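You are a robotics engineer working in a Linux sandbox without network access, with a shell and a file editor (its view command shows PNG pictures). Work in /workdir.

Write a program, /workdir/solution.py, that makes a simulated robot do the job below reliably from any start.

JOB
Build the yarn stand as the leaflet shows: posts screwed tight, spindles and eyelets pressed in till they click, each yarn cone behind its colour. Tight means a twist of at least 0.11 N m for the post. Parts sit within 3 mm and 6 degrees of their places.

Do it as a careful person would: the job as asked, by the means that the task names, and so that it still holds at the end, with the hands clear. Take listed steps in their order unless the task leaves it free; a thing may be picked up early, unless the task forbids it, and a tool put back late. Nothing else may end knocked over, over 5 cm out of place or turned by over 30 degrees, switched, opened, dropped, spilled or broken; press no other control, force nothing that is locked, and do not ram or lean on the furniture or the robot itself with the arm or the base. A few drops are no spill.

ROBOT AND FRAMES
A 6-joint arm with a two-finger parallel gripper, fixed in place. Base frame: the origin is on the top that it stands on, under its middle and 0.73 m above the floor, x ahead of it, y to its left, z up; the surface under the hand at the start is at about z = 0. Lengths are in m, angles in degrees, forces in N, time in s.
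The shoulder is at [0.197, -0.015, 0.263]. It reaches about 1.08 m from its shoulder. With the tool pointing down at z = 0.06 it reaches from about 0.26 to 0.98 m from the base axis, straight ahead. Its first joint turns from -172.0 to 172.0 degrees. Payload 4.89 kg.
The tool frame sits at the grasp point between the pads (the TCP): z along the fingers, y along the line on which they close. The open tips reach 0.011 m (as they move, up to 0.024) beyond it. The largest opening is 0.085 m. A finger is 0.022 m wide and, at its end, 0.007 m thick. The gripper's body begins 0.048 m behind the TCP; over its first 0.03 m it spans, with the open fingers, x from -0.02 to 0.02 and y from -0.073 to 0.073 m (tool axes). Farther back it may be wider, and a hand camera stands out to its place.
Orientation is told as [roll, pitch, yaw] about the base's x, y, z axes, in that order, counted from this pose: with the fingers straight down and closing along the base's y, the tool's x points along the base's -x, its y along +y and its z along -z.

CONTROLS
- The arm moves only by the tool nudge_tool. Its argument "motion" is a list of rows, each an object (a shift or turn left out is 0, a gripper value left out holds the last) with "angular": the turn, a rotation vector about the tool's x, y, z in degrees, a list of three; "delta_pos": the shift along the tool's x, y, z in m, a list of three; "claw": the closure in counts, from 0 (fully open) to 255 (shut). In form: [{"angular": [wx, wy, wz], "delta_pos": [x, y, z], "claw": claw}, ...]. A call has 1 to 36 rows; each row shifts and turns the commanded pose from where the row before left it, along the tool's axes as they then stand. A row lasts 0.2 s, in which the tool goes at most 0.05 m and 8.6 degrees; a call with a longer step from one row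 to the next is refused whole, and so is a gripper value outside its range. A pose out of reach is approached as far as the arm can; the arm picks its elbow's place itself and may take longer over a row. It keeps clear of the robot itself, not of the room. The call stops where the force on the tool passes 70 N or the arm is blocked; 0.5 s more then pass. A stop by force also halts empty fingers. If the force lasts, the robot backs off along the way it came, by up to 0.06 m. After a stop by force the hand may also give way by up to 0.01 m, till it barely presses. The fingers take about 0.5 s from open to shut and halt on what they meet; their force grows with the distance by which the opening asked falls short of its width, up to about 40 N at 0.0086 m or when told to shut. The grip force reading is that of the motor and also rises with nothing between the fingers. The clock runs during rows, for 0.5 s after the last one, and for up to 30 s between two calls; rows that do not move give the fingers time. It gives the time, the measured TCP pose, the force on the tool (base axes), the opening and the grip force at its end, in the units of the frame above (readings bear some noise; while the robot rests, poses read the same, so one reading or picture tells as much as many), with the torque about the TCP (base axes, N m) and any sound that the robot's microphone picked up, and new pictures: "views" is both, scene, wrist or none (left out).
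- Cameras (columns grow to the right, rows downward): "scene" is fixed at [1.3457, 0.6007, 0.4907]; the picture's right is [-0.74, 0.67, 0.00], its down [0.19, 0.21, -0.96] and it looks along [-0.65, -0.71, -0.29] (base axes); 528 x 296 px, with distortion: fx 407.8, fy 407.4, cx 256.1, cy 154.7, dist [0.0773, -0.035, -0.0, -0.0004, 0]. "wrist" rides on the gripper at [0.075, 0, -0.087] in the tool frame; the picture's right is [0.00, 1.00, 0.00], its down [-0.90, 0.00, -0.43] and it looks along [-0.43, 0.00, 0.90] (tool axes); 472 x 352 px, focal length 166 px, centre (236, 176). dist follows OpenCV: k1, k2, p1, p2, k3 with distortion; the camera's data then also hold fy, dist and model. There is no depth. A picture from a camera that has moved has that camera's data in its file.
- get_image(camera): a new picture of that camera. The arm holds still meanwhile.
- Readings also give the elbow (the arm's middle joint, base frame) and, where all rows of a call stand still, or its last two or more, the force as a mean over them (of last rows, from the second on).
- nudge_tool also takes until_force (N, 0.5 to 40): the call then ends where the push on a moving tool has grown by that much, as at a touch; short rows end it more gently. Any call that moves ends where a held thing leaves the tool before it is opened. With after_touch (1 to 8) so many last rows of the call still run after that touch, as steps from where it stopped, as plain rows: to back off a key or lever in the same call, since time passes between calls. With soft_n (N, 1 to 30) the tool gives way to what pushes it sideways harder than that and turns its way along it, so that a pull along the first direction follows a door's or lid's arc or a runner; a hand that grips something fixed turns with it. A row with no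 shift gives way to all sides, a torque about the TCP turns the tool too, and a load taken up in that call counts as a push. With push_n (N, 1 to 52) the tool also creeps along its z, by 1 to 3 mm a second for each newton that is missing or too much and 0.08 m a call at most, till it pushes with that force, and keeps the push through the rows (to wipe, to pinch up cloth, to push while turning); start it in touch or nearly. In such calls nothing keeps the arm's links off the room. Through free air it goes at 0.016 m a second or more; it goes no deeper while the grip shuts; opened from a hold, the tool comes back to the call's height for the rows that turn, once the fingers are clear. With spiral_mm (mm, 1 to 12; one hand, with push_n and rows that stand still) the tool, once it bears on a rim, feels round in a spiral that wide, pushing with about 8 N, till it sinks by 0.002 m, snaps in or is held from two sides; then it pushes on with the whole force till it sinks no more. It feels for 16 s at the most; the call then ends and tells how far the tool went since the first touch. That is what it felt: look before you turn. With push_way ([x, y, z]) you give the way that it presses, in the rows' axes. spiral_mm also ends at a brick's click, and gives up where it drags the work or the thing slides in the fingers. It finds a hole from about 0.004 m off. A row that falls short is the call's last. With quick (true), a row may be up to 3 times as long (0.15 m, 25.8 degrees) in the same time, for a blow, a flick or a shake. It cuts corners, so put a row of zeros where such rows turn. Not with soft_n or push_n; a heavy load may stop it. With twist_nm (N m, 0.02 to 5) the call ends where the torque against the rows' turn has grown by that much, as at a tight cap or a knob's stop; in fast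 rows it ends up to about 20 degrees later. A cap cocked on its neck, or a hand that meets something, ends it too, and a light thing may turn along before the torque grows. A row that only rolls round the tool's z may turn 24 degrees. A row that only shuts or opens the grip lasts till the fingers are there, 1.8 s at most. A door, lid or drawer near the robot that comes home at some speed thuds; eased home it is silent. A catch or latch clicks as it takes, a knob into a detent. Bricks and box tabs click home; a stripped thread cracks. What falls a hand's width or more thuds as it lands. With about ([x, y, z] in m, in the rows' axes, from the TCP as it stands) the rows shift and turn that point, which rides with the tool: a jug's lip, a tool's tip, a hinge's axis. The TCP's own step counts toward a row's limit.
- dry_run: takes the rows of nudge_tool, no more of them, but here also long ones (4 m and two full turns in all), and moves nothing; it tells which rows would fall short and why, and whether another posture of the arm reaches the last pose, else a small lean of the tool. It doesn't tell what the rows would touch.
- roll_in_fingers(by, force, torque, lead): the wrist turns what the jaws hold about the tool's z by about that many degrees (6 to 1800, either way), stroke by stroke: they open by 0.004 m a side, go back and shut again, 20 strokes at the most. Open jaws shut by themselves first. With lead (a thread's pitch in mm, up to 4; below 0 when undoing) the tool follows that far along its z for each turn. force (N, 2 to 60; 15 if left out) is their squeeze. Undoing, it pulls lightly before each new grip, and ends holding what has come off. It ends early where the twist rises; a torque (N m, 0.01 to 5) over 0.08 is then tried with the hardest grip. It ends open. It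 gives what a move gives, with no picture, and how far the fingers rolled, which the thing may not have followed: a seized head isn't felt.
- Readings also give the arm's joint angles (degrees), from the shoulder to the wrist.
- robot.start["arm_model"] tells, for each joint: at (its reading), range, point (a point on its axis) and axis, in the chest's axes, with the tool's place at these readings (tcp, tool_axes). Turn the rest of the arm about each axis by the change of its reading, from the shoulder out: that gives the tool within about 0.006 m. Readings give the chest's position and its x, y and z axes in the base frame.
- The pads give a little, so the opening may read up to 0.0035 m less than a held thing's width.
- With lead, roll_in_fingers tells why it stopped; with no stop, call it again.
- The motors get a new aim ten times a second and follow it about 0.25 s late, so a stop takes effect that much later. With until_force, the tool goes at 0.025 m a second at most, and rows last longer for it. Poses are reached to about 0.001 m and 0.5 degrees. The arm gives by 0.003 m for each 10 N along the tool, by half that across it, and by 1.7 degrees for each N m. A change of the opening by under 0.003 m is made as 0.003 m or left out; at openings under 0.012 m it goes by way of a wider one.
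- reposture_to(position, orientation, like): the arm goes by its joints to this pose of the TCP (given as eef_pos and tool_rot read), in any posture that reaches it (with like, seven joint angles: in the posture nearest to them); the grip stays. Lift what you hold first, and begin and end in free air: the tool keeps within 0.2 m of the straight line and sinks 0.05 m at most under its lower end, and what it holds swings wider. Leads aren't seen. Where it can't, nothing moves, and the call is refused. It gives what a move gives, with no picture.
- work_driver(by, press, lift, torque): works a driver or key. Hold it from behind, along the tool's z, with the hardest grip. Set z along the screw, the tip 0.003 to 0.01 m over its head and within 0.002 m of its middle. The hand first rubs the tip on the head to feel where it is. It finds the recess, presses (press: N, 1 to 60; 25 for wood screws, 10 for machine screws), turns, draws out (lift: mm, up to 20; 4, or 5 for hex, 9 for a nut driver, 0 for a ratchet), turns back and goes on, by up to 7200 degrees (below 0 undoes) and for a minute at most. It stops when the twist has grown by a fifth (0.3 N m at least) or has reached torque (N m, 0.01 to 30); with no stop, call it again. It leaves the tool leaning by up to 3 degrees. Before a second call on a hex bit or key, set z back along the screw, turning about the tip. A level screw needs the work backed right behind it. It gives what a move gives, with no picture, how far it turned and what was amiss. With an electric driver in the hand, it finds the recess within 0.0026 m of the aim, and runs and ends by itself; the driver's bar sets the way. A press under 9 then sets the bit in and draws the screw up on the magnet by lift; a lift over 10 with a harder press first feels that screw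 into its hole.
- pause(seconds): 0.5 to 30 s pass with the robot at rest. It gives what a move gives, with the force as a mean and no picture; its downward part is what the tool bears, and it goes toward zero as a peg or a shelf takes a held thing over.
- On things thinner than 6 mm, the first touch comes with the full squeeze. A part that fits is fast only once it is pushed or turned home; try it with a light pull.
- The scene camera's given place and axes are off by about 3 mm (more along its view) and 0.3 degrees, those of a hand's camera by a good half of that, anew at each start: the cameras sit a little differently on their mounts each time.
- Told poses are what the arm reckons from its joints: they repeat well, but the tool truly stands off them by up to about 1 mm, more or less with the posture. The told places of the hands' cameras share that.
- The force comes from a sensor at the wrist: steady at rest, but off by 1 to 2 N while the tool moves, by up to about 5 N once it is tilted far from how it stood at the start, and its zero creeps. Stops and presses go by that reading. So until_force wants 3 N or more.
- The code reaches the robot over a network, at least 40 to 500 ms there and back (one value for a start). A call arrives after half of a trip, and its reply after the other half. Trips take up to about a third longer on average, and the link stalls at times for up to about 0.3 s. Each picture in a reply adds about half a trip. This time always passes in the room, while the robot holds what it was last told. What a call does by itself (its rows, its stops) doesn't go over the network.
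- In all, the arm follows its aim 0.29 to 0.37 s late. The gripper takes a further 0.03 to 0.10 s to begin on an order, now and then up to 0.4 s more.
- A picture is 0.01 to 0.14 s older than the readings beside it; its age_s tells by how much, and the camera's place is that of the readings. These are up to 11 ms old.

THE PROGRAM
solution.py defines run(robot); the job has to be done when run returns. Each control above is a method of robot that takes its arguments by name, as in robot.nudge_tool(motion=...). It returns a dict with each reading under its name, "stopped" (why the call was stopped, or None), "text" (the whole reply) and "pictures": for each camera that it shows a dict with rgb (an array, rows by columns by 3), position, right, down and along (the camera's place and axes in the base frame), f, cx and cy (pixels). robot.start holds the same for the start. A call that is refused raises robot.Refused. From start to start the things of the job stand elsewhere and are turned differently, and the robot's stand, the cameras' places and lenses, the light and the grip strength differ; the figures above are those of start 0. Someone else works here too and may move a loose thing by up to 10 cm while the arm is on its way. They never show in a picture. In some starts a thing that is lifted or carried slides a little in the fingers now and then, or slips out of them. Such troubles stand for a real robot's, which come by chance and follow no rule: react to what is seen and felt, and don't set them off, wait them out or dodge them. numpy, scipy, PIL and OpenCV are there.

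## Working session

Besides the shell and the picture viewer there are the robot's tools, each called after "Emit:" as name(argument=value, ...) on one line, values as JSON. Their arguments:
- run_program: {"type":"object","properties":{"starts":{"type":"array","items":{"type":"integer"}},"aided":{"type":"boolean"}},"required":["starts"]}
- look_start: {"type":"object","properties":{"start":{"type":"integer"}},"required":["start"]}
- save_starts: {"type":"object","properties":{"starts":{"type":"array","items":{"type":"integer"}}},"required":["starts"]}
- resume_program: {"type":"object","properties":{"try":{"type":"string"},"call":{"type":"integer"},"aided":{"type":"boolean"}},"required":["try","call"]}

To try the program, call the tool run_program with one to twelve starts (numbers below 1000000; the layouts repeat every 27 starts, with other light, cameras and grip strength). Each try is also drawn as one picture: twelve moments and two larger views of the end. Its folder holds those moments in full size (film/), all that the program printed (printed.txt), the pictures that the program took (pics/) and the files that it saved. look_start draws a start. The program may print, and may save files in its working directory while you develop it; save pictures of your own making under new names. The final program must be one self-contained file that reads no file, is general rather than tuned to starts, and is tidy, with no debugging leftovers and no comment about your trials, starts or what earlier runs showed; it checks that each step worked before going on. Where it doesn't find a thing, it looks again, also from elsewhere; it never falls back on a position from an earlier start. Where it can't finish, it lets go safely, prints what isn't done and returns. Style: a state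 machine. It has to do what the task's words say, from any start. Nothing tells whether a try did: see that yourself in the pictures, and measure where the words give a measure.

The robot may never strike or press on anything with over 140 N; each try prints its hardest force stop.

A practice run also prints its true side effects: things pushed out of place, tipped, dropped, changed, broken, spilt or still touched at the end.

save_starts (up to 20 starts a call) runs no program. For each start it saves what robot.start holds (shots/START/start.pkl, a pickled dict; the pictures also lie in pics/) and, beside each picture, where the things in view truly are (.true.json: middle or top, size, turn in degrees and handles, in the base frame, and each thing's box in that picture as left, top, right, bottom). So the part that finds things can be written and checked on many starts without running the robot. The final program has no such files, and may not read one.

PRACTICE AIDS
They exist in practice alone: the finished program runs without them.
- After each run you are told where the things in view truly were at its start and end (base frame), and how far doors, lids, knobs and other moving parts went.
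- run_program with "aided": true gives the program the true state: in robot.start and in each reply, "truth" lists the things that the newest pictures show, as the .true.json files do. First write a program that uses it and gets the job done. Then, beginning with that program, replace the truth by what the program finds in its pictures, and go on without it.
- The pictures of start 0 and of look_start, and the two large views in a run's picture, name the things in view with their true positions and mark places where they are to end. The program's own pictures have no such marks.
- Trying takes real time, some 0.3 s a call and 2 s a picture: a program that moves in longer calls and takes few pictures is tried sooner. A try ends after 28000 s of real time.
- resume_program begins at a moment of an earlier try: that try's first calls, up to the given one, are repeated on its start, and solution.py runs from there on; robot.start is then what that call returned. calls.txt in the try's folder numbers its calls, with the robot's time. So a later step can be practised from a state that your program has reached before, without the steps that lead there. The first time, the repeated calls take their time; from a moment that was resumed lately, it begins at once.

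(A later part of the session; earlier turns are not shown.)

Emit:
run_program(starts=[0,3,4,5,7,9,11,12,13,17,20,25], aided=true)

```text
start 0: the program ran to its end; ended at 1559 s after 1381 calls; force stops 0; side effects: none; picture: runs/015_start0/film.png
truly, at the start (base frame, m): cone holder middle [0.254, -0.407, 0.027], turned -146.0 degrees; yarn cone middle [0.865, -0.392, 0.051], turned -180.0 degrees; cone holder middle [0.058, -0.396, 0.019], turned 51.0 degrees; yarn cone middle [0.78, -0.292, 0.051], turned -180.0 degrees; cone holder middle [0.259, -0.544, 0.019], turned 170.0 degrees; yarn cone middle [0.78, -0.392, 0.051], turned -180.0 degrees; cone holder middle [0.176, -0.277, 0.027], turned 94.0 degrees; yarn cone middle [0.865, -0.292, 0.051], turned -180.0 degrees; guide bar middle [0.535, -0.207, 0.015], turned -180.0 degrees; post middle [0.69, -0.437, 0.095], turned -180.0 degrees; post middle [0.62, -0.437, 0.095], turned -180.0 degrees; cone spindle middle [0.295, -0.222, 0.057], turned -180.0 degrees; cone spindle middle [0.295, -0.292, 0.057], turned -180.0 degrees; cone spindle middle [0.235, -0.222, 0.057], turned -180.0 degrees; cone spindle middle [0.235, -0.292, 0.057], turned -180.0 degrees; eyelet middle [0.885, -0.21, 0.02], turned -180.0 degrees
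truly, at the end (base frame, m): cone holder middle [0.647, -0.329, 0.049], turned -126.0 degrees; yarn cone middle [0.647, -0.33, 0.081], turned -180.0 degrees; cone holder middle [0.058, -0.396, 0.019], turned 51.0 degrees; yarn cone middle [0.579, -0.329, 0.081], turned -163.0 degrees; cone holder middle [0.578, -0.329, 0.049], turned -163.0 degrees; yarn cone middle [0.506, -0.33, 0.081], turned 170.0 degrees; cone holder middle [0.507, -0.33, 0.049], turned 154.0 degrees; yarn cone middle [0.866, -0.292, 0.051], turned -180.0 degrees; guide bar middle [0.542, -0.329, 0.177], turned -180.0 degrees; post middle [0.374, -0.33, 0.105], turned 152.0 degrees; post middle [0.71, -0.329, 0.105], turned -161.0 degrees; cone spindle middle [0.437, -0.33, 0.065], turned -162.0 degrees; eyelet middle [0.886, -0.21, 0.02], turned -180.0 degrees; eyelet middle [0.507, -0.33, 0.185], turned 160.0 degrees; eyelet middle [0.805, -0.215, 0.027], turned 176.0 degrees; eyelet middle [0.652, -0.396, 0.018], turned -45.0 degrees
   SKIPPED cone holder at -105 mm from the middle of the base
   SKIPPED eyelet at +105 mm from the middle of the base
   SKIPPED eyelet at +35 mm from the middle of the base
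   SKIPPED eyelet at -105 mm from the middle of the base
The yarn stand is built.

start 3: the program ran to its end; ended at 826 s after 530 calls; force stops 0; side effects: none; picture: runs/015_start3/film.png
truly, at the start (base frame, m): cone holder middle [0.238, -0.416, 0.019], turned -124.0 degrees; yarn cone middle [0.965, -0.392, 0.051], turned 180.0 degrees; cone holder middle [0.482, -0.137, 0.019], turned 2.0 degrees; yarn cone middle [0.88, -0.292, 0.051], turned 180.0 degrees; cone holder middle [0.377, -0.551, 0.019], turned 106.0 degrees; yarn cone middle [0.88, -0.392, 0.051], turned 180.0 degrees; cone holder middle [0.385, -0.467, 0.027], turned -177.0 degrees; yarn cone middle [0.965, -0.292, 0.051], turned 180.0 degrees; guide bar middle [0.635, -0.207, 0.015], turned 180.0 degrees; post middle [0.79, -0.437, 0.095], turned 180.0 degrees; post middle [0.72, -0.437, 0.095], turned 180.0 degrees; cone spindle middle [0.395, -0.222, 0.057], turned 180.0 degrees; cone spindle middle [0.395, -0.292, 0.057], turned 180.0 degrees; cone spindle middle [0.335, -0.222, 0.057], turned 180.0 degrees; cone spindle middle [0.335, -0.292, 0.057], turned 180.0 degrees; eyelet middle [0.985, -0.21, 0.02], turned 180.0 degrees
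truly, at the end (base frame, m): cone holder middle [0.536, -0.331, 0.049], turned -106.0 degrees; yarn cone middle [0.744, -0.329, 0.081], turned 166.0 degrees; cone holder middle [0.745, -0.33, 0.049], turned -54.0 degrees; yarn cone middle [0.674, -0.33, 0.081], turned -170.0 degrees; cone holder middle [0.605, -0.33, 0.049], turned 107.0 degrees; yarn cone middle [0.604, -0.329, 0.081], turned 150.0 degrees; cone holder middle [0.675, -0.33, 0.049], turned -136.0 degrees; yarn cone middle [0.538, -0.331, 0.081], turned 20.0 degrees; guide bar middle [0.641, -0.331, 0.177], turned -180.0 degrees; post middle [0.472, -0.332, 0.105], turned 177.0 degrees; post middle [0.808, -0.33, 0.105], turned -165.0 degrees; eyelet middle [0.536, -0.332, 0.185], turned 160.0 degrees; eyelet middle [0.606, -0.331, 0.185], turned -180.0 degrees; eyelet middle [0.676, -0.331, 0.185], turned -180.0 degrees; eyelet middle [0.746, -0.33, 0.185], turned -180.0 degrees; stand base middle [0.64, -0.319, 0.019], turned -180.0 degrees
The yarn stand is built.

start 4: the program ran to its end; ended at 788 s after 580 calls; force stops 5, the hardest at 100 N; side effects: none; picture: runs/015_start4/film.png
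truly, at the start (base frame, m): cone holder middle [0.492, -0.135, 0.024], turned -81.0 degrees; yarn cone middle [0.723, -0.712, 0.051], turned 135.0 degrees; cone holder middle [0.145, -0.45, 0.019], turned -161.0 degrees; yarn cone middle [0.734, -0.581, 0.051], turned 135.0 degrees; cone holder middle [0.346, -0.395, 0.027], turned -63.0 degrees; yarn cone middle [0.663, -0.652, 0.051], turned 135.0 degrees; cone holder middle [0.303, -0.162, 0.027], turned -11.0 degrees; yarn cone middle [0.794, -0.641, 0.051], turned 135.0 degrees; guide bar middle [0.633, -0.342, 0.015], turned 133.0 degrees; post middle [0.568, -0.62, 0.095], turned 135.0 degrees; post middle [0.518, -0.571, 0.095], turned 135.0 degrees; cone spindle middle [0.441, -0.189, 0.057], turned 135.0 degrees; cone spindle middle [0.391, -0.238, 0.057], turned 135.0 degrees; cone spindle middle [0.398, -0.146, 0.057], turned 135.0 degrees; cone spindle middle [0.349, -0.196, 0.057], turned 135.0 degrees; eyelet middle [0.866, -0.598, 0.02], turned 135.0 degrees
truly, at the end (base frame, m): cone holder middle [0.565, -0.462, 0.049], turned -117.0 degrees; yarn cone middle [0.614, -0.511, 0.081], turned 130.0 degrees; cone holder middle [0.145, -0.45, 0.019], turned -161.0 degrees; yarn cone middle [0.565, -0.461, 0.081], turned 150.0 degrees; cone holder middle [0.614, -0.511, 0.049], turned 18.0 degrees; yarn cone middle [0.514, -0.411, 0.081], turned 130.0 degrees; cone holder middle [0.515, -0.412, 0.049], turned -6.0 degrees; yarn cone middle [0.795, -0.642, 0.051], turned 135.0 degrees; guide bar middle [0.54, -0.438, 0.177], turned 135.0 degrees; post middle [0.421, -0.319, 0.105], turned 145.0 degrees; post middle [0.659, -0.556, 0.105], turned 150.0 degrees; cone spindle middle [0.614,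 -0.512, 0.065], turned 130.0 degrees; cone spindle middle [0.466, -0.363, 0.065], turned 124.0 degrees; eyelet middle [0.867, -0.598, 0.02], turned 135.0 degrees; eyelet middle [0.84, -0.569, 0.02], turned 112.0 degrees; eyelet middle [0.564, -0.462, 0.185], turned 130.0 degrees
   SKIPPED cone holder at -105 mm from the middle of the base
   SKIPPED eyelet at -35 mm from the middle of the base
   SKIPPED eyelet at -105 mm from the middle of the base
The yarn stand is built.

start 5: the program ran to its end; ended at 908 s after 713 calls; force stops 1, the hardest at 70 N; side effects: none; picture: runs/015_start5/film.png
truly, at the start (base frame, m): cone holder middle [0.29, -0.268, 0.027], turned 78.0 degrees; yarn cone middle [0.965, -0.392, 0.051], turned -180.0 degrees; cone holder middle [0.215, -0.525, 0.019], turned -48.0 degrees; yarn cone middle [0.88, -0.292, 0.051], turned -180.0 degrees; cone holder middle [0.297, -0.543, 0.019], turned 51.0 degrees; yarn cone middle [0.88, -0.392, 0.051], turned -180.0 degrees; cone holder middle [0.314, -0.403, 0.027], turned 111.0 degrees; yarn cone middle [0.965, -0.292, 0.051], turned -180.0 degrees; guide bar middle [0.8, -0.133, 0.012], turned -171.0 degrees; post middle [0.79, -0.437, 0.095], turned -180.0 degrees; post middle [0.72, -0.437, 0.095], turned -180.0 degrees; cone spindle middle [0.395, -0.222, 0.057], turned -180.0 degrees; cone spindle middle [0.395, -0.292, 0.057], turned -180.0 degrees; cone spindle middle [0.335, -0.222, 0.057], turned -180.0 degrees; cone spindle middle [0.335, -0.292, 0.057], turned -180.0 degrees; eyelet middle [0.985, -0.21, 0.02], turned -180.0 degrees
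truly, at the end (base frame, m): cone holder middle [0.675, -0.328, 0.049], turned 118.0 degrees; yarn cone middle [0.746, -0.329, 0.081], turned 50.0 degrees; cone holder middle [0.536, -0.328, 0.049], turned 20.0 degrees; yarn cone middle [0.674, -0.327, 0.081], turned -170.0 degrees; cone holder middle [0.605, -0.328, 0.049], turned 91.0 degrees; yarn cone middle [0.605, -0.327, 0.081], turned 150.0 degrees; cone holder middle [0.746, -0.328, 0.049], turned 150.0 degrees; yarn cone middle [0.538, -0.328, 0.081], turned 20.0 degrees; guide bar middle [0.64, -0.328, 0.177], turned -180.0 degrees; post middle [0.473, -0.328, 0.105], turned 168.0 degrees; post middle [0.809, -0.328, 0.105], turned -165.0 degrees; eyelet middle [0.986, -0.211, 0.02], turned 173.0 degrees; eyelet middle [0.605, -0.328, 0.185], turned -160.0 degrees; eyelet middle [0.675, -0.328, 0.185], turned -160.0 degrees; eyelet middle [0.745, -0.328, 0.185], turned -180.0 degrees
   SKIPPED eyelet at -105 mm from the middle of the base
The yarn stand is built.

start 7: the program ran to its end; ended at 1759 s after 1266 calls; force stops 0; side effects: window handle2 was changed; window handle2 is still touched; picture: runs/015_start7/film.png
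truly, at the start (base frame, m): cone holder middle [0.449, -0.078, 0.019], turned 11.0 degrees; yarn cone middle [0.915, -0.342, 0.051], turned 180.0 degrees; cone holder middle [0.236, -0.261, 0.027], turned 120.0 degrees; yarn cone middle [0.83, -0.242, 0.051], turned 180.0 degrees; cone holder middle [0.285, -0.443, 0.024], turned 154.0 degrees; yarn cone middle [0.83, -0.342, 0.051], turned 180.0 degrees; cone holder middle [0.154, -0.292, 0.019], turned -177.0 degrees; yarn cone middle [0.915, -0.242, 0.051], turned 180.0 degrees; guide bar middle [0.585, -0.157, 0.015], turned 180.0 degrees; post middle [0.74, -0.387, 0.095], turned 180.0 degrees; post middle [0.67, -0.387, 0.095], turned 180.0 degrees; cone spindle middle [0.345, -0.172, 0.057], turned 180.0 degrees; cone spindle middle [0.345, -0.242, 0.057], turned 180.0 degrees; cone spindle middle [0.285, -0.172, 0.057], turned 180.0 degrees; cone spindle middle [0.285, -0.242, 0.057], turned 180.0 degrees; eyelet middle [0.935, -0.16, 0.02], turned -180.0 degrees
truly, at the end (base frame, m): cone holder middle [0.696, -0.281, 0.049], turned 2.0 degrees; yarn cone middle [0.694, -0.282, 0.081], turned -170.0 degrees; cone holder middle [0.555, -0.282, 0.049], turned 151.0 degrees; yarn cone middle [0.624, -0.281, 0.081], turned -169.0 degrees; cone holder middle [0.626, -0.282, 0.049], turned -164.0 degrees; yarn cone middle [0.554, -0.283, 0.081], turned 170.0 degrees; cone holder middle [0.486, -0.282, 0.049], turned -96.0 degrees; yarn cone middle [0.488, -0.282, 0.081], turned 20.0 degrees; guide bar middle [0.591, -0.283, 0.177], turned -180.0 degrees; post middle [0.423, -0.283, 0.105], turned 178.0 degrees; post middle [0.759, -0.281, 0.105], turned -161.0 degrees; eyelet middle [0.935, -0.16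, 0.02], turned 180.0 degrees; eyelet middle [0.481, -0.147, 0.018], turned -34.0 degrees; eyelet middle [0.626, -0.282, 0.185], turned 178.0 degrees; eyelet middle [0.696, -0.282, 0.185], turned 176.0 degrees; stand leaflet middle [0.589, -0.543, 0.133], turned 180.0 degrees
   SKIPPED eyelet at -35 mm from the middle of the base
   SKIPPED eyelet at -105 mm from the middle of the base
The yarn stand is built.

start 9: the program ran to its end; ended at 1066 s after 869 calls; force stops 1, the hardest at 70 N; side effects: none; picture: runs/015_start9/film.png
truly, at the start (base frame, m): cone holder middle [0.286, -0.381, 0.027], turned -164.0 degrees; yarn cone middle [0.865, -0.342, 0.051], turned -180.0 degrees; cone holder middle [0.102, -0.246, 0.019], turned 67.0 degrees; yarn cone middle [0.78, -0.242, 0.051], turned -180.0 degrees; cone holder middle [0.564, -0.406, 0.027], turned 6.0 degrees; yarn cone middle [0.78, -0.342, 0.051], turned -180.0 degrees; cone holder middle [0.24, -0.491, 0.019], turned -97.0 degrees; yarn cone middle [0.865, -0.242, 0.051], turned -180.0 degrees; guide bar middle [0.513, -0.143, 0.015], turned -12.0 degrees; post middle [0.69, -0.387, 0.095], turned -180.0 degrees; post middle [0.62, -0.387, 0.095], turned -180.0 degrees; cone spindle middle [0.295, -0.172, 0.057], turned -180.0 degrees; cone spindle middle [0.295, -0.242, 0.057], turned -180.0 degrees; cone spindle middle [0.235, -0.172, 0.057], turned -180.0 degrees; cone spindle middle [0.235, -0.242, 0.057], turned -180.0 degrees; eyelet middle [0.885, -0.16, 0.02], turned -180.0 degrees
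truly, at the end (base frame, m): cone holder middle [0.574, -0.281, 0.049], turned -124.0 degrees; yarn cone middle [0.644, -0.281, 0.081], turned -176.0 degrees; cone holder middle [0.102, -0.246, 0.019], turned 67.0 degrees; yarn cone middle [0.575, -0.28, 0.081], turned 150.0 degrees; cone holder middle [0.644, -0.282, 0.049], turned 58.0 degrees; yarn cone middle [0.506, -0.282, 0.081], turned 170.0 degrees; cone holder middle [0.504, -0.282, 0.049], turned -57.0 degrees; yarn cone middle [0.865, -0.243, 0.051], turned 180.0 degrees; guide bar middle [0.539, -0.282, 0.177], turned 0.0 degrees; post middle [0.371, -0.281, 0.105], turned 165.0 degrees; post middle [0.707, -0.281, 0.105], turned -166.0 degrees; cone spindle middle [0.434, -0.281, 0.065], turned -120.0 degrees; eyelet middle [0.434, -0.282, 0.185], turned 129.0 degrees; eyelet middle [0.504, -0.282, 0.185], turned -159.0 degrees; eyelet middle [0.574, -0.282, 0.185], turned 180.0 degrees; eyelet middle [0.644, -0.282, 0.185], turned 180.0 degrees
   SKIPPED cone holder at -105 mm from the middle of the base
The yarn stand is built.

start 11: the program ran to its end; ended at 865 s after 524 calls; force stops 0; side effects: none; picture: runs/015_start11/film.png
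truly, at the start (base frame, m): cone holder middle [0.236, -0.484, 0.019], turned 69.0 degrees; yarn cone middle [0.965, -0.342, 0.051], turned -180.0 degrees; cone holder middle [0.221, -0.39, 0.019], turned 153.0 degrees; yarn cone middle [0.88, -0.242, 0.051], turned -180.0 degrees; cone holder middle [0.52, -0.396, 0.027], turned 120.0 degrees; yarn cone middle [0.88, -0.342, 0.051], turned -180.0 degrees; cone holder middle [0.344, -0.309, 0.027], turned -82.0 degrees; yarn cone middle [0.965, -0.242, 0.051], turned -180.0 degrees; guide bar middle [0.443, -0.106, 0.014], turned -173.0 degrees; post middle [0.79, -0.387, 0.095], turned -180.0 degrees; post middle [0.72, -0.387, 0.095], turned -180.0 degrees; cone spindle middle [0.395, -0.172, 0.057], turned -180.0 degrees; cone spindle middle [0.395, -0.242, 0.057], turned -180.0 degrees; cone spindle middle [0.335, -0.172, 0.057], turned -180.0 degrees; cone spindle middle [0.335, -0.242, 0.057], turned -180.0 degrees; eyelet middle [0.985, -0.16, 0.02], turned -180.0 degrees
truly, at the end (base frame, m): cone holder middle [0.536, -0.279, 0.049], turned 108.0 degrees; yarn cone middle [0.743, -0.28, 0.081], turned -141.0 degrees; cone holder middle [0.605, -0.279, 0.049], turned -153.0 degrees; yarn cone middle [0.674, -0.279, 0.081], turned -170.0 degrees; cone holder middle [0.745, -0.279, 0.049], turned 85.0 degrees; yarn cone middle [0.605, -0.278, 0.081], turned 146.0 degrees; cone holder middle [0.675, -0.279, 0.049], turned -53.0 degrees; yarn cone middle [0.537, -0.278, 0.081], turned 60.0 degrees; guide bar middle [0.641, -0.28, 0.177], turned 180.0 degrees; post middle [0.472, -0.279, 0.105], turned 175.0 degrees; post middle [0.808, -0.28, 0.105], turned -164.0 degrees; eyelet middle [0.536,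 -0.279, 0.185], turned -156.0 degrees; eyelet middle [0.606, -0.28, 0.185], turned 180.0 degrees; eyelet middle [0.676, -0.28, 0.185], turned 180.0 degrees; eyelet middle [0.746, -0.28, 0.185], turned -180.0 degrees; stand base middle [0.64, -0.267, 0.019], turned 180.0 degrees
The yarn stand is built.

start 12: the program ran to its end; ended at 777 s after 547 calls; force stops 0; side effects: none; picture: runs/015_start12/film.png
truly, at the start (base frame, m): cone holder middle [0.274, -0.497, 0.024], turned -122.0 degrees; yarn cone middle [0.915, -0.392, 0.051], turned 180.0 degrees; cone holder middle [0.204, -0.416, 0.024], turned 63.0 degrees; yarn cone middle [0.83, -0.292, 0.051], turned 180.0 degrees; cone holder middle [0.51, -0.452, 0.027], turned 4.0 degrees; yarn cone middle [0.83, -0.392, 0.051], turned 180.0 degrees; cone holder middle [0.365, -0.448, 0.027], turned 136.0 degrees; yarn cone middle [0.915, -0.292, 0.051], turned 180.0 degrees; guide bar middle [0.585, -0.207, 0.015], turned 180.0 degrees; post middle [0.74, -0.437, 0.095], turned 180.0 degrees; post middle [0.67, -0.437, 0.095], turned 180.0 degrees; cone spindle middle [0.345, -0.222, 0.057], turned 180.0 degrees; cone spindle middle [0.345, -0.292, 0.057], turned 180.0 degrees; cone spindle middle [0.285, -0.222, 0.057], turned 180.0 degrees; cone spindle middle [0.285, -0.292, 0.057], turned 180.0 degrees; eyelet middle [0.935, -0.21, 0.02], turned -180.0 degrees
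truly, at the end (base frame, m): cone holder middle [0.556, -0.331, 0.049], turned -120.0 degrees; yarn cone middle [0.695, -0.331, 0.081], turned 171.0 degrees; cone holder middle [0.487, -0.332, 0.049], turned 93.0 degrees; yarn cone middle [0.625, -0.331, 0.081], turned -169.0 degrees; cone holder middle [0.696, -0.331, 0.049], turned 27.0 degrees; yarn cone middle [0.555, -0.331, 0.081], turned 174.0 degrees; cone holder middle [0.626, -0.331, 0.049], turned 165.0 degrees; yarn cone middle [0.488, -0.331, 0.081], turned 20.0 degrees; guide bar middle [0.591, -0.332, 0.177], turned -180.0 degrees; post middle [0.424, -0.332, 0.105], turned 159.0 degrees; post middle [0.76, -0.331, 0.105], turned -162.0 degrees; eyelet middle [0.486, -0.332, 0.185], turned 160.0 degrees; eyelet middle [0.556, -0.332, 0.185], turned -179.0 degrees; eyelet middle [0.626, -0.332, 0.185], turned -180.0 degrees; eyelet middle [0.696, -0.331, 0.185], turned -180.0 degrees; stand base middle [0.592, -0.319, 0.019], turned -180.0 degrees
The yarn stand is built.

start 13: the program ran to its end; ended at 1114 s after 624 calls; force stops 0; side effects: none; picture: runs/015_start13/film.png
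truly, at the start (base frame, m): cone holder middle [0.244, -0.559, 0.019], turned 150.0 degrees; yarn cone middle [0.865, -0.392, 0.051], turned -180.0 degrees; cone holder middle [0.309, -0.434, 0.027], turned 172.0 degrees; yarn cone middle [0.78, -0.292, 0.051], turned -180.0 degrees; cone holder middle [0.384, -0.424, 0.027], turned -130.0 degrees; yarn cone middle [0.78, -0.392, 0.051], turned -180.0 degrees; cone holder middle [0.128, -0.261, 0.019], turned -54.0 degrees; yarn cone middle [0.865, -0.292, 0.051], turned -180.0 degrees; guide bar middle [0.535, -0.207, 0.015], turned -180.0 degrees; post middle [0.69, -0.437, 0.095], turned -180.0 degrees; post middle [0.62, -0.437, 0.095], turned -180.0 degrees; cone spindle middle [0.295, -0.222, 0.057], turned -180.0 degrees; cone spindle middle [0.295, -0.292, 0.057], turned -180.0 degrees; cone spindle middle [0.235, -0.222, 0.057], turned -180.0 degrees; cone spindle middle [0.235, -0.292, 0.057], turned -180.0 degrees; eyelet middle [0.885, -0.21, 0.02], turned -180.0 degrees
truly, at the end (base frame, m): cone holder middle [0.507, -0.334, 0.049], turned -163.0 degrees; yarn cone middle [0.646, -0.331, 0.081], turned -160.0 degrees; cone holder middle [0.577, -0.333, 0.049], turned 153.0 degrees; yarn cone middle [0.575, -0.333, 0.081], turned -169.0 degrees; cone holder middle [0.646, -0.332, 0.049], turned -162.0 degrees; yarn cone middle [0.507, -0.334, 0.081], turned 171.0 degrees; cone holder middle [0.437, -0.334, 0.049], turned -25.0 degrees; yarn cone middle [0.437, -0.334, 0.081], turned 121.0 degrees; guide bar middle [0.542, -0.334, 0.177], turned -179.0 degrees; post middle [0.374, -0.335, 0.105], turned 164.0 degrees; post middle [0.71, -0.331, 0.105], turned -163.0 degrees; eyelet middle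 [0.437, -0.335, 0.185], turned 155.0 degrees; eyelet middle [0.507, -0.334, 0.185], turned -179.0 degrees; eyelet middle [0.577, -0.333, 0.185], turned -179.0 degrees; eyelet middle [0.647, -0.332, 0.185], turned -179.0 degrees; stand base middle [0.542, -0.321, 0.019], turned -179.0 degrees
The yarn stand is built.

start 17: the program ran to its end; ended at 1172 s after 771 calls; force stops 10, the hardest at 157 N; side effects: none; picture: runs/015_start17/film.png
truly, at the start (base frame, m): cone holder middle [0.665, 0.03, 0.027], turned 125.0 degrees; yarn cone middle [0.853, 0.299, 0.051], turned -135.0 degrees; cone holder middle [0.274, -0.129, 0.023], turned 106.0 degrees; yarn cone middle [0.723, 0.31, 0.051], turned -135.0 degrees; cone holder middle [0.578, -0.292, 0.019], turned 42.0 degrees; yarn cone middle [0.793, 0.239, 0.051], turned -135.0 degrees; cone holder middle [0.357, -0.321, 0.019], turned 80.0 degrees; yarn cone middle [0.783, 0.37, 0.051], turned -135.0 degrees; guide bar middle [0.289, 0.171, 0.007], turned -153.0 degrees; post middle [0.762, 0.144, 0.095], turned -135.0 degrees; post middle [0.712, 0.094, 0.095], turned -135.0 degrees; cone spindle middle [0.33, 0.016, 0.057], turned -135.0 degrees; cone spindle middle [0.38, -0.033, 0.057], turned -135.0 degrees; cone spindle middle [0.288, -0.026, 0.057], turned -135.0 degrees; cone spindle middle [0.337, -0.076, 0.057], turned -135.0 degrees; eyelet middle [0.739, 0.442, 0.02], turned -135.0 degrees
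truly, at the end (base frame, m): cone holder middle [0.653, 0.185, 0.049], turned -151.0 degrees; yarn cone middle [0.653, 0.184, 0.081], turned -130.0 degrees; cone holder middle [0.604, 0.136, 0.049], turned 170.0 degrees; yarn cone middle [0.602, 0.135, 0.081], turned -119.0 degrees; yarn cone middle [0.793, 0.239, 0.051], turned -135.0 degrees; cone holder middle [0.357, -0.321, 0.019], turned 80.0 degrees; yarn cone middle [0.783, 0.369, 0.051], turned -135.0 degrees; guide bar middle [0.598, 0.123, 0.155], turned -136.0 degrees; post middle [0.461, -0.008, 0.105], turned -167.0 degrees; post middle [0.698, 0.23, 0.105], turned -111.0 degrees; cone spindle middle [0.506, 0.037, 0.065], turned -80.0 degrees; cone spindle middle [0.555, 0.086, 0.065], turned -94.0 degrees; eyelet middle [0.739, 0.441, 0.02], turned -135.0 degrees; eyelet middle [0.71, 0.413, 0.02], turned -135.0 degrees; eyelet middle [0.682, 0.385, 0.02], turned -135.0 degrees; eyelet middle [0.654, 0.356, 0.02], turned -139.0 degrees
   SKIPPED cone holder at -35 mm from the middle of the base
   SKIPPED cone holder at -105 mm from the middle of the base
   SKIPPED eyelet at +105 mm from the middle of the base
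   SKIPPED eyelet at +35 mm from the middle of the base
   SKIPPED eyelet at -35 mm from the middle of the base
   SKIPPED eyelet at -105 mm from the middle of the base
The yarn stand is built.

start 20: the program ran to its end; ended at 877 s after 653 calls; force stops 5, the hardest at 107 N; side effects: none; picture: runs/015_start20/film.png
truly, at the start (base frame, m): cone holder middle [0.276, -0.619, 0.019], turned 48.0 degrees; yarn cone middle [0.915, -0.392, 0.051], turned -180.0 degrees; cone holder middle [0.2, -0.345, 0.023], turned 105.0 degrees; yarn cone middle [0.83, -0.292, 0.051], turned -180.0 degrees; cone holder middle [0.279, -0.439, 0.027], turned -170.0 degrees; yarn cone middle [0.83, -0.392, 0.051], turned -180.0 degrees; cone holder middle [0.475, -0.455, 0.027], turned -89.0 degrees; yarn cone middle [0.915, -0.292, 0.051], turned -180.0 degrees; guide bar middle [0.585, -0.207, 0.015], turned -180.0 degrees; post middle [0.74, -0.437, 0.095], turned -180.0 degrees; post middle [0.67, -0.437, 0.095], turned -180.0 degrees; cone spindle middle [0.345, -0.222, 0.057], turned -180.0 degrees; cone spindle middle [0.345, -0.292, 0.057], turned -180.0 degrees; cone spindle middle [0.285, -0.222, 0.057], turned -180.0 degrees; cone spindle middle [0.285, -0.292, 0.057], turned -180.0 degrees; eyelet middle [0.935, -0.21, 0.02], turned -180.0 degrees
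truly, at the end (base frame, m): cone holder middle [0.276, -0.619, 0.019], turned 48.0 degrees; yarn cone middle [0.695, -0.333, 0.081], turned -164.0 degrees; cone holder middle [0.555, -0.331, 0.049], turned 175.0 degrees; yarn cone middle [0.624, -0.331, 0.081], turned -168.0 degrees; cone holder middle [0.625, -0.331, 0.049], turned -130.0 degrees; yarn cone middle [0.554, -0.331, 0.081], turned 170.0 degrees; cone holder middle [0.695, -0.331, 0.049], turned -48.0 degrees; yarn cone middle [0.915, -0.292, 0.051], turned -180.0 degrees; guide bar middle [0.59, -0.331, 0.177], turned -180.0 degrees; post middle [0.422, -0.331, 0.105], turned 171.0 degrees; post middle [0.758, -0.331, 0.105], turned -164.0 degrees; cone spindle middle [0.485, -0.331, 0.065], turned -160.0 degrees; eyelet middle [0.485, -0.332, 0.185], turned 130.0 degrees; eyelet middle [0.555, -0.332, 0.185], turned -159.0 degrees; eyelet middle [0.625, -0.331, 0.185], turned 180.0 degrees; eyelet middle [0.695, -0.331, 0.185], turned -180.0 degrees
   SKIPPED cone holder at -105 mm from the middle of the base
The yarn stand is built.

start 25: the program ran to its end; ended at 765 s after 450 calls; force stops 0; side effects: none; picture: runs/015_start25/film.png
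truly, at the start (base frame, m): cone holder middle [0.32, -0.366, 0.027], turned 176.0 degrees; yarn cone middle [0.965, -0.392, 0.051], turned -180.0 degrees; cone holder middle [0.209, -0.321, 0.019], turned 29.0 degrees; yarn cone middle [0.88, -0.292, 0.051], turned -180.0 degrees; cone holder middle [0.209, -0.411, 0.019], turned 76.0 degrees; yarn cone middle [0.88, -0.392, 0.051], turned -180.0 degrees; cone holder middle [0.354, -0.581, 0.019], turned -119.0 degrees; yarn cone middle [0.965, -0.292, 0.051], turned -180.0 degrees; guide bar middle [0.602, -0.23, 0.015], turned 180.0 degrees; post middle [0.79, -0.437, 0.095], turned -180.0 degrees; post middle [0.72, -0.437, 0.095], turned -180.0 degrees; cone spindle middle [0.395, -0.222, 0.057], turned -180.0 degrees; cone spindle middle [0.395, -0.292, 0.057], turned -180.0 degrees; cone spindle middle [0.335, -0.222, 0.057], turned -180.0 degrees; cone spindle middle [0.335, -0.292, 0.057], turned -180.0 degrees; eyelet middle [0.985, -0.21, 0.02], turned -180.0 degrees
truly, at the end (base frame, m): cone holder middle [0.745, -0.33, 0.049], turned -164.0 degrees; yarn cone middle [0.744, -0.33, 0.081], turned 170.0 degrees; cone holder middle [0.605, -0.33, 0.049], turned 90.0 degrees; yarn cone middle [0.674, -0.33, 0.081], turned -170.0 degrees; yarn cone middle [0.604, -0.329, 0.081], turned 150.0 degrees; cone holder middle [0.675, -0.33, 0.049], turned -87.0 degrees; yarn cone middle [0.537, -0.33, 0.081], turned 20.0 degrees; guide bar middle [0.602, -0.23, 0.015], turned 180.0 degrees; post middle [0.473, -0.33, 0.105], turned 175.0 degrees; post middle [0.809, -0.33, 0.105], turned -166.0 degrees; cone spindle middle [0.676, -0.33, 0.065], turned -170.0 degrees; cone spindle middle [0.746, -0.33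, 0.065], turned -110.0 degrees; eyelet middle [0.985, -0.21, 0.02], turned -180.0 degrees; eyelet middle [0.945, -0.21, 0.02], turned -180.0 degrees; eyelet middle [0.905, -0.21, 0.02], turned -180.0 degrees; eyelet middle [0.865, -0.21, 0.02], turned -180.0 degrees
   SKIPPED guide bar at +0 mm from the middle of the base
The yarn stand is built.
```

```bash
cd /workdir && ls && ls dev dev/src && wc -l dev/src/*.py && ls runs | tail -30
```

```text
dev
pics
runs
shots
solution.py
start0
dev:
base.py
build.py
cal0.npy
cal0.py
cals.pkl
e1.py
e10.py
e2.py
e3.py
e4.py
e5.py
e6.py
e7.py
e8.py
e9.py
geo.py
lib.py
m0.png
m1.png
m2.png
mont.py
show.py
src
sub.py
t_bar.py
t_base.py
t_cal.py
t_col.py
t_err.py
t_find.py
t_mask.py
t_plan.py
t_shape.py
truths.txt
v.png
v2.png
view.py

dev/src:
a_geometry.py
b_shapes.py
c_vision.py
d_search.py
e_arm.py
f_plan.py
g_bench.py
h_job.py
z_debug.py
  122 dev/src/a_geometry.py
  152 dev/src/b_shapes.py
  209 dev/src/c_vision.py
  161 dev/src/d_search.py
  143 dev/src/e_arm.py
  151 dev/src/f_plan.py
  161 dev/src/g_bench.py
  435 dev/src/h_job.py
   30 dev/src/z_debug.py
 1564 total
007_start0
008_start0
009_start0
010_start0
011_start0
012_start0
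013_start1
013_start17
013_start18
013_start20
013_start4
013_start5
013_start6
013_start9
014_start1
014_start17
014_start6
014_start9
015_start0
015_start11
015_start12
015_start13
015_start17
015_start20
015_start25
015_start3
015_start4
015_start5
015_start7
015_start9
```

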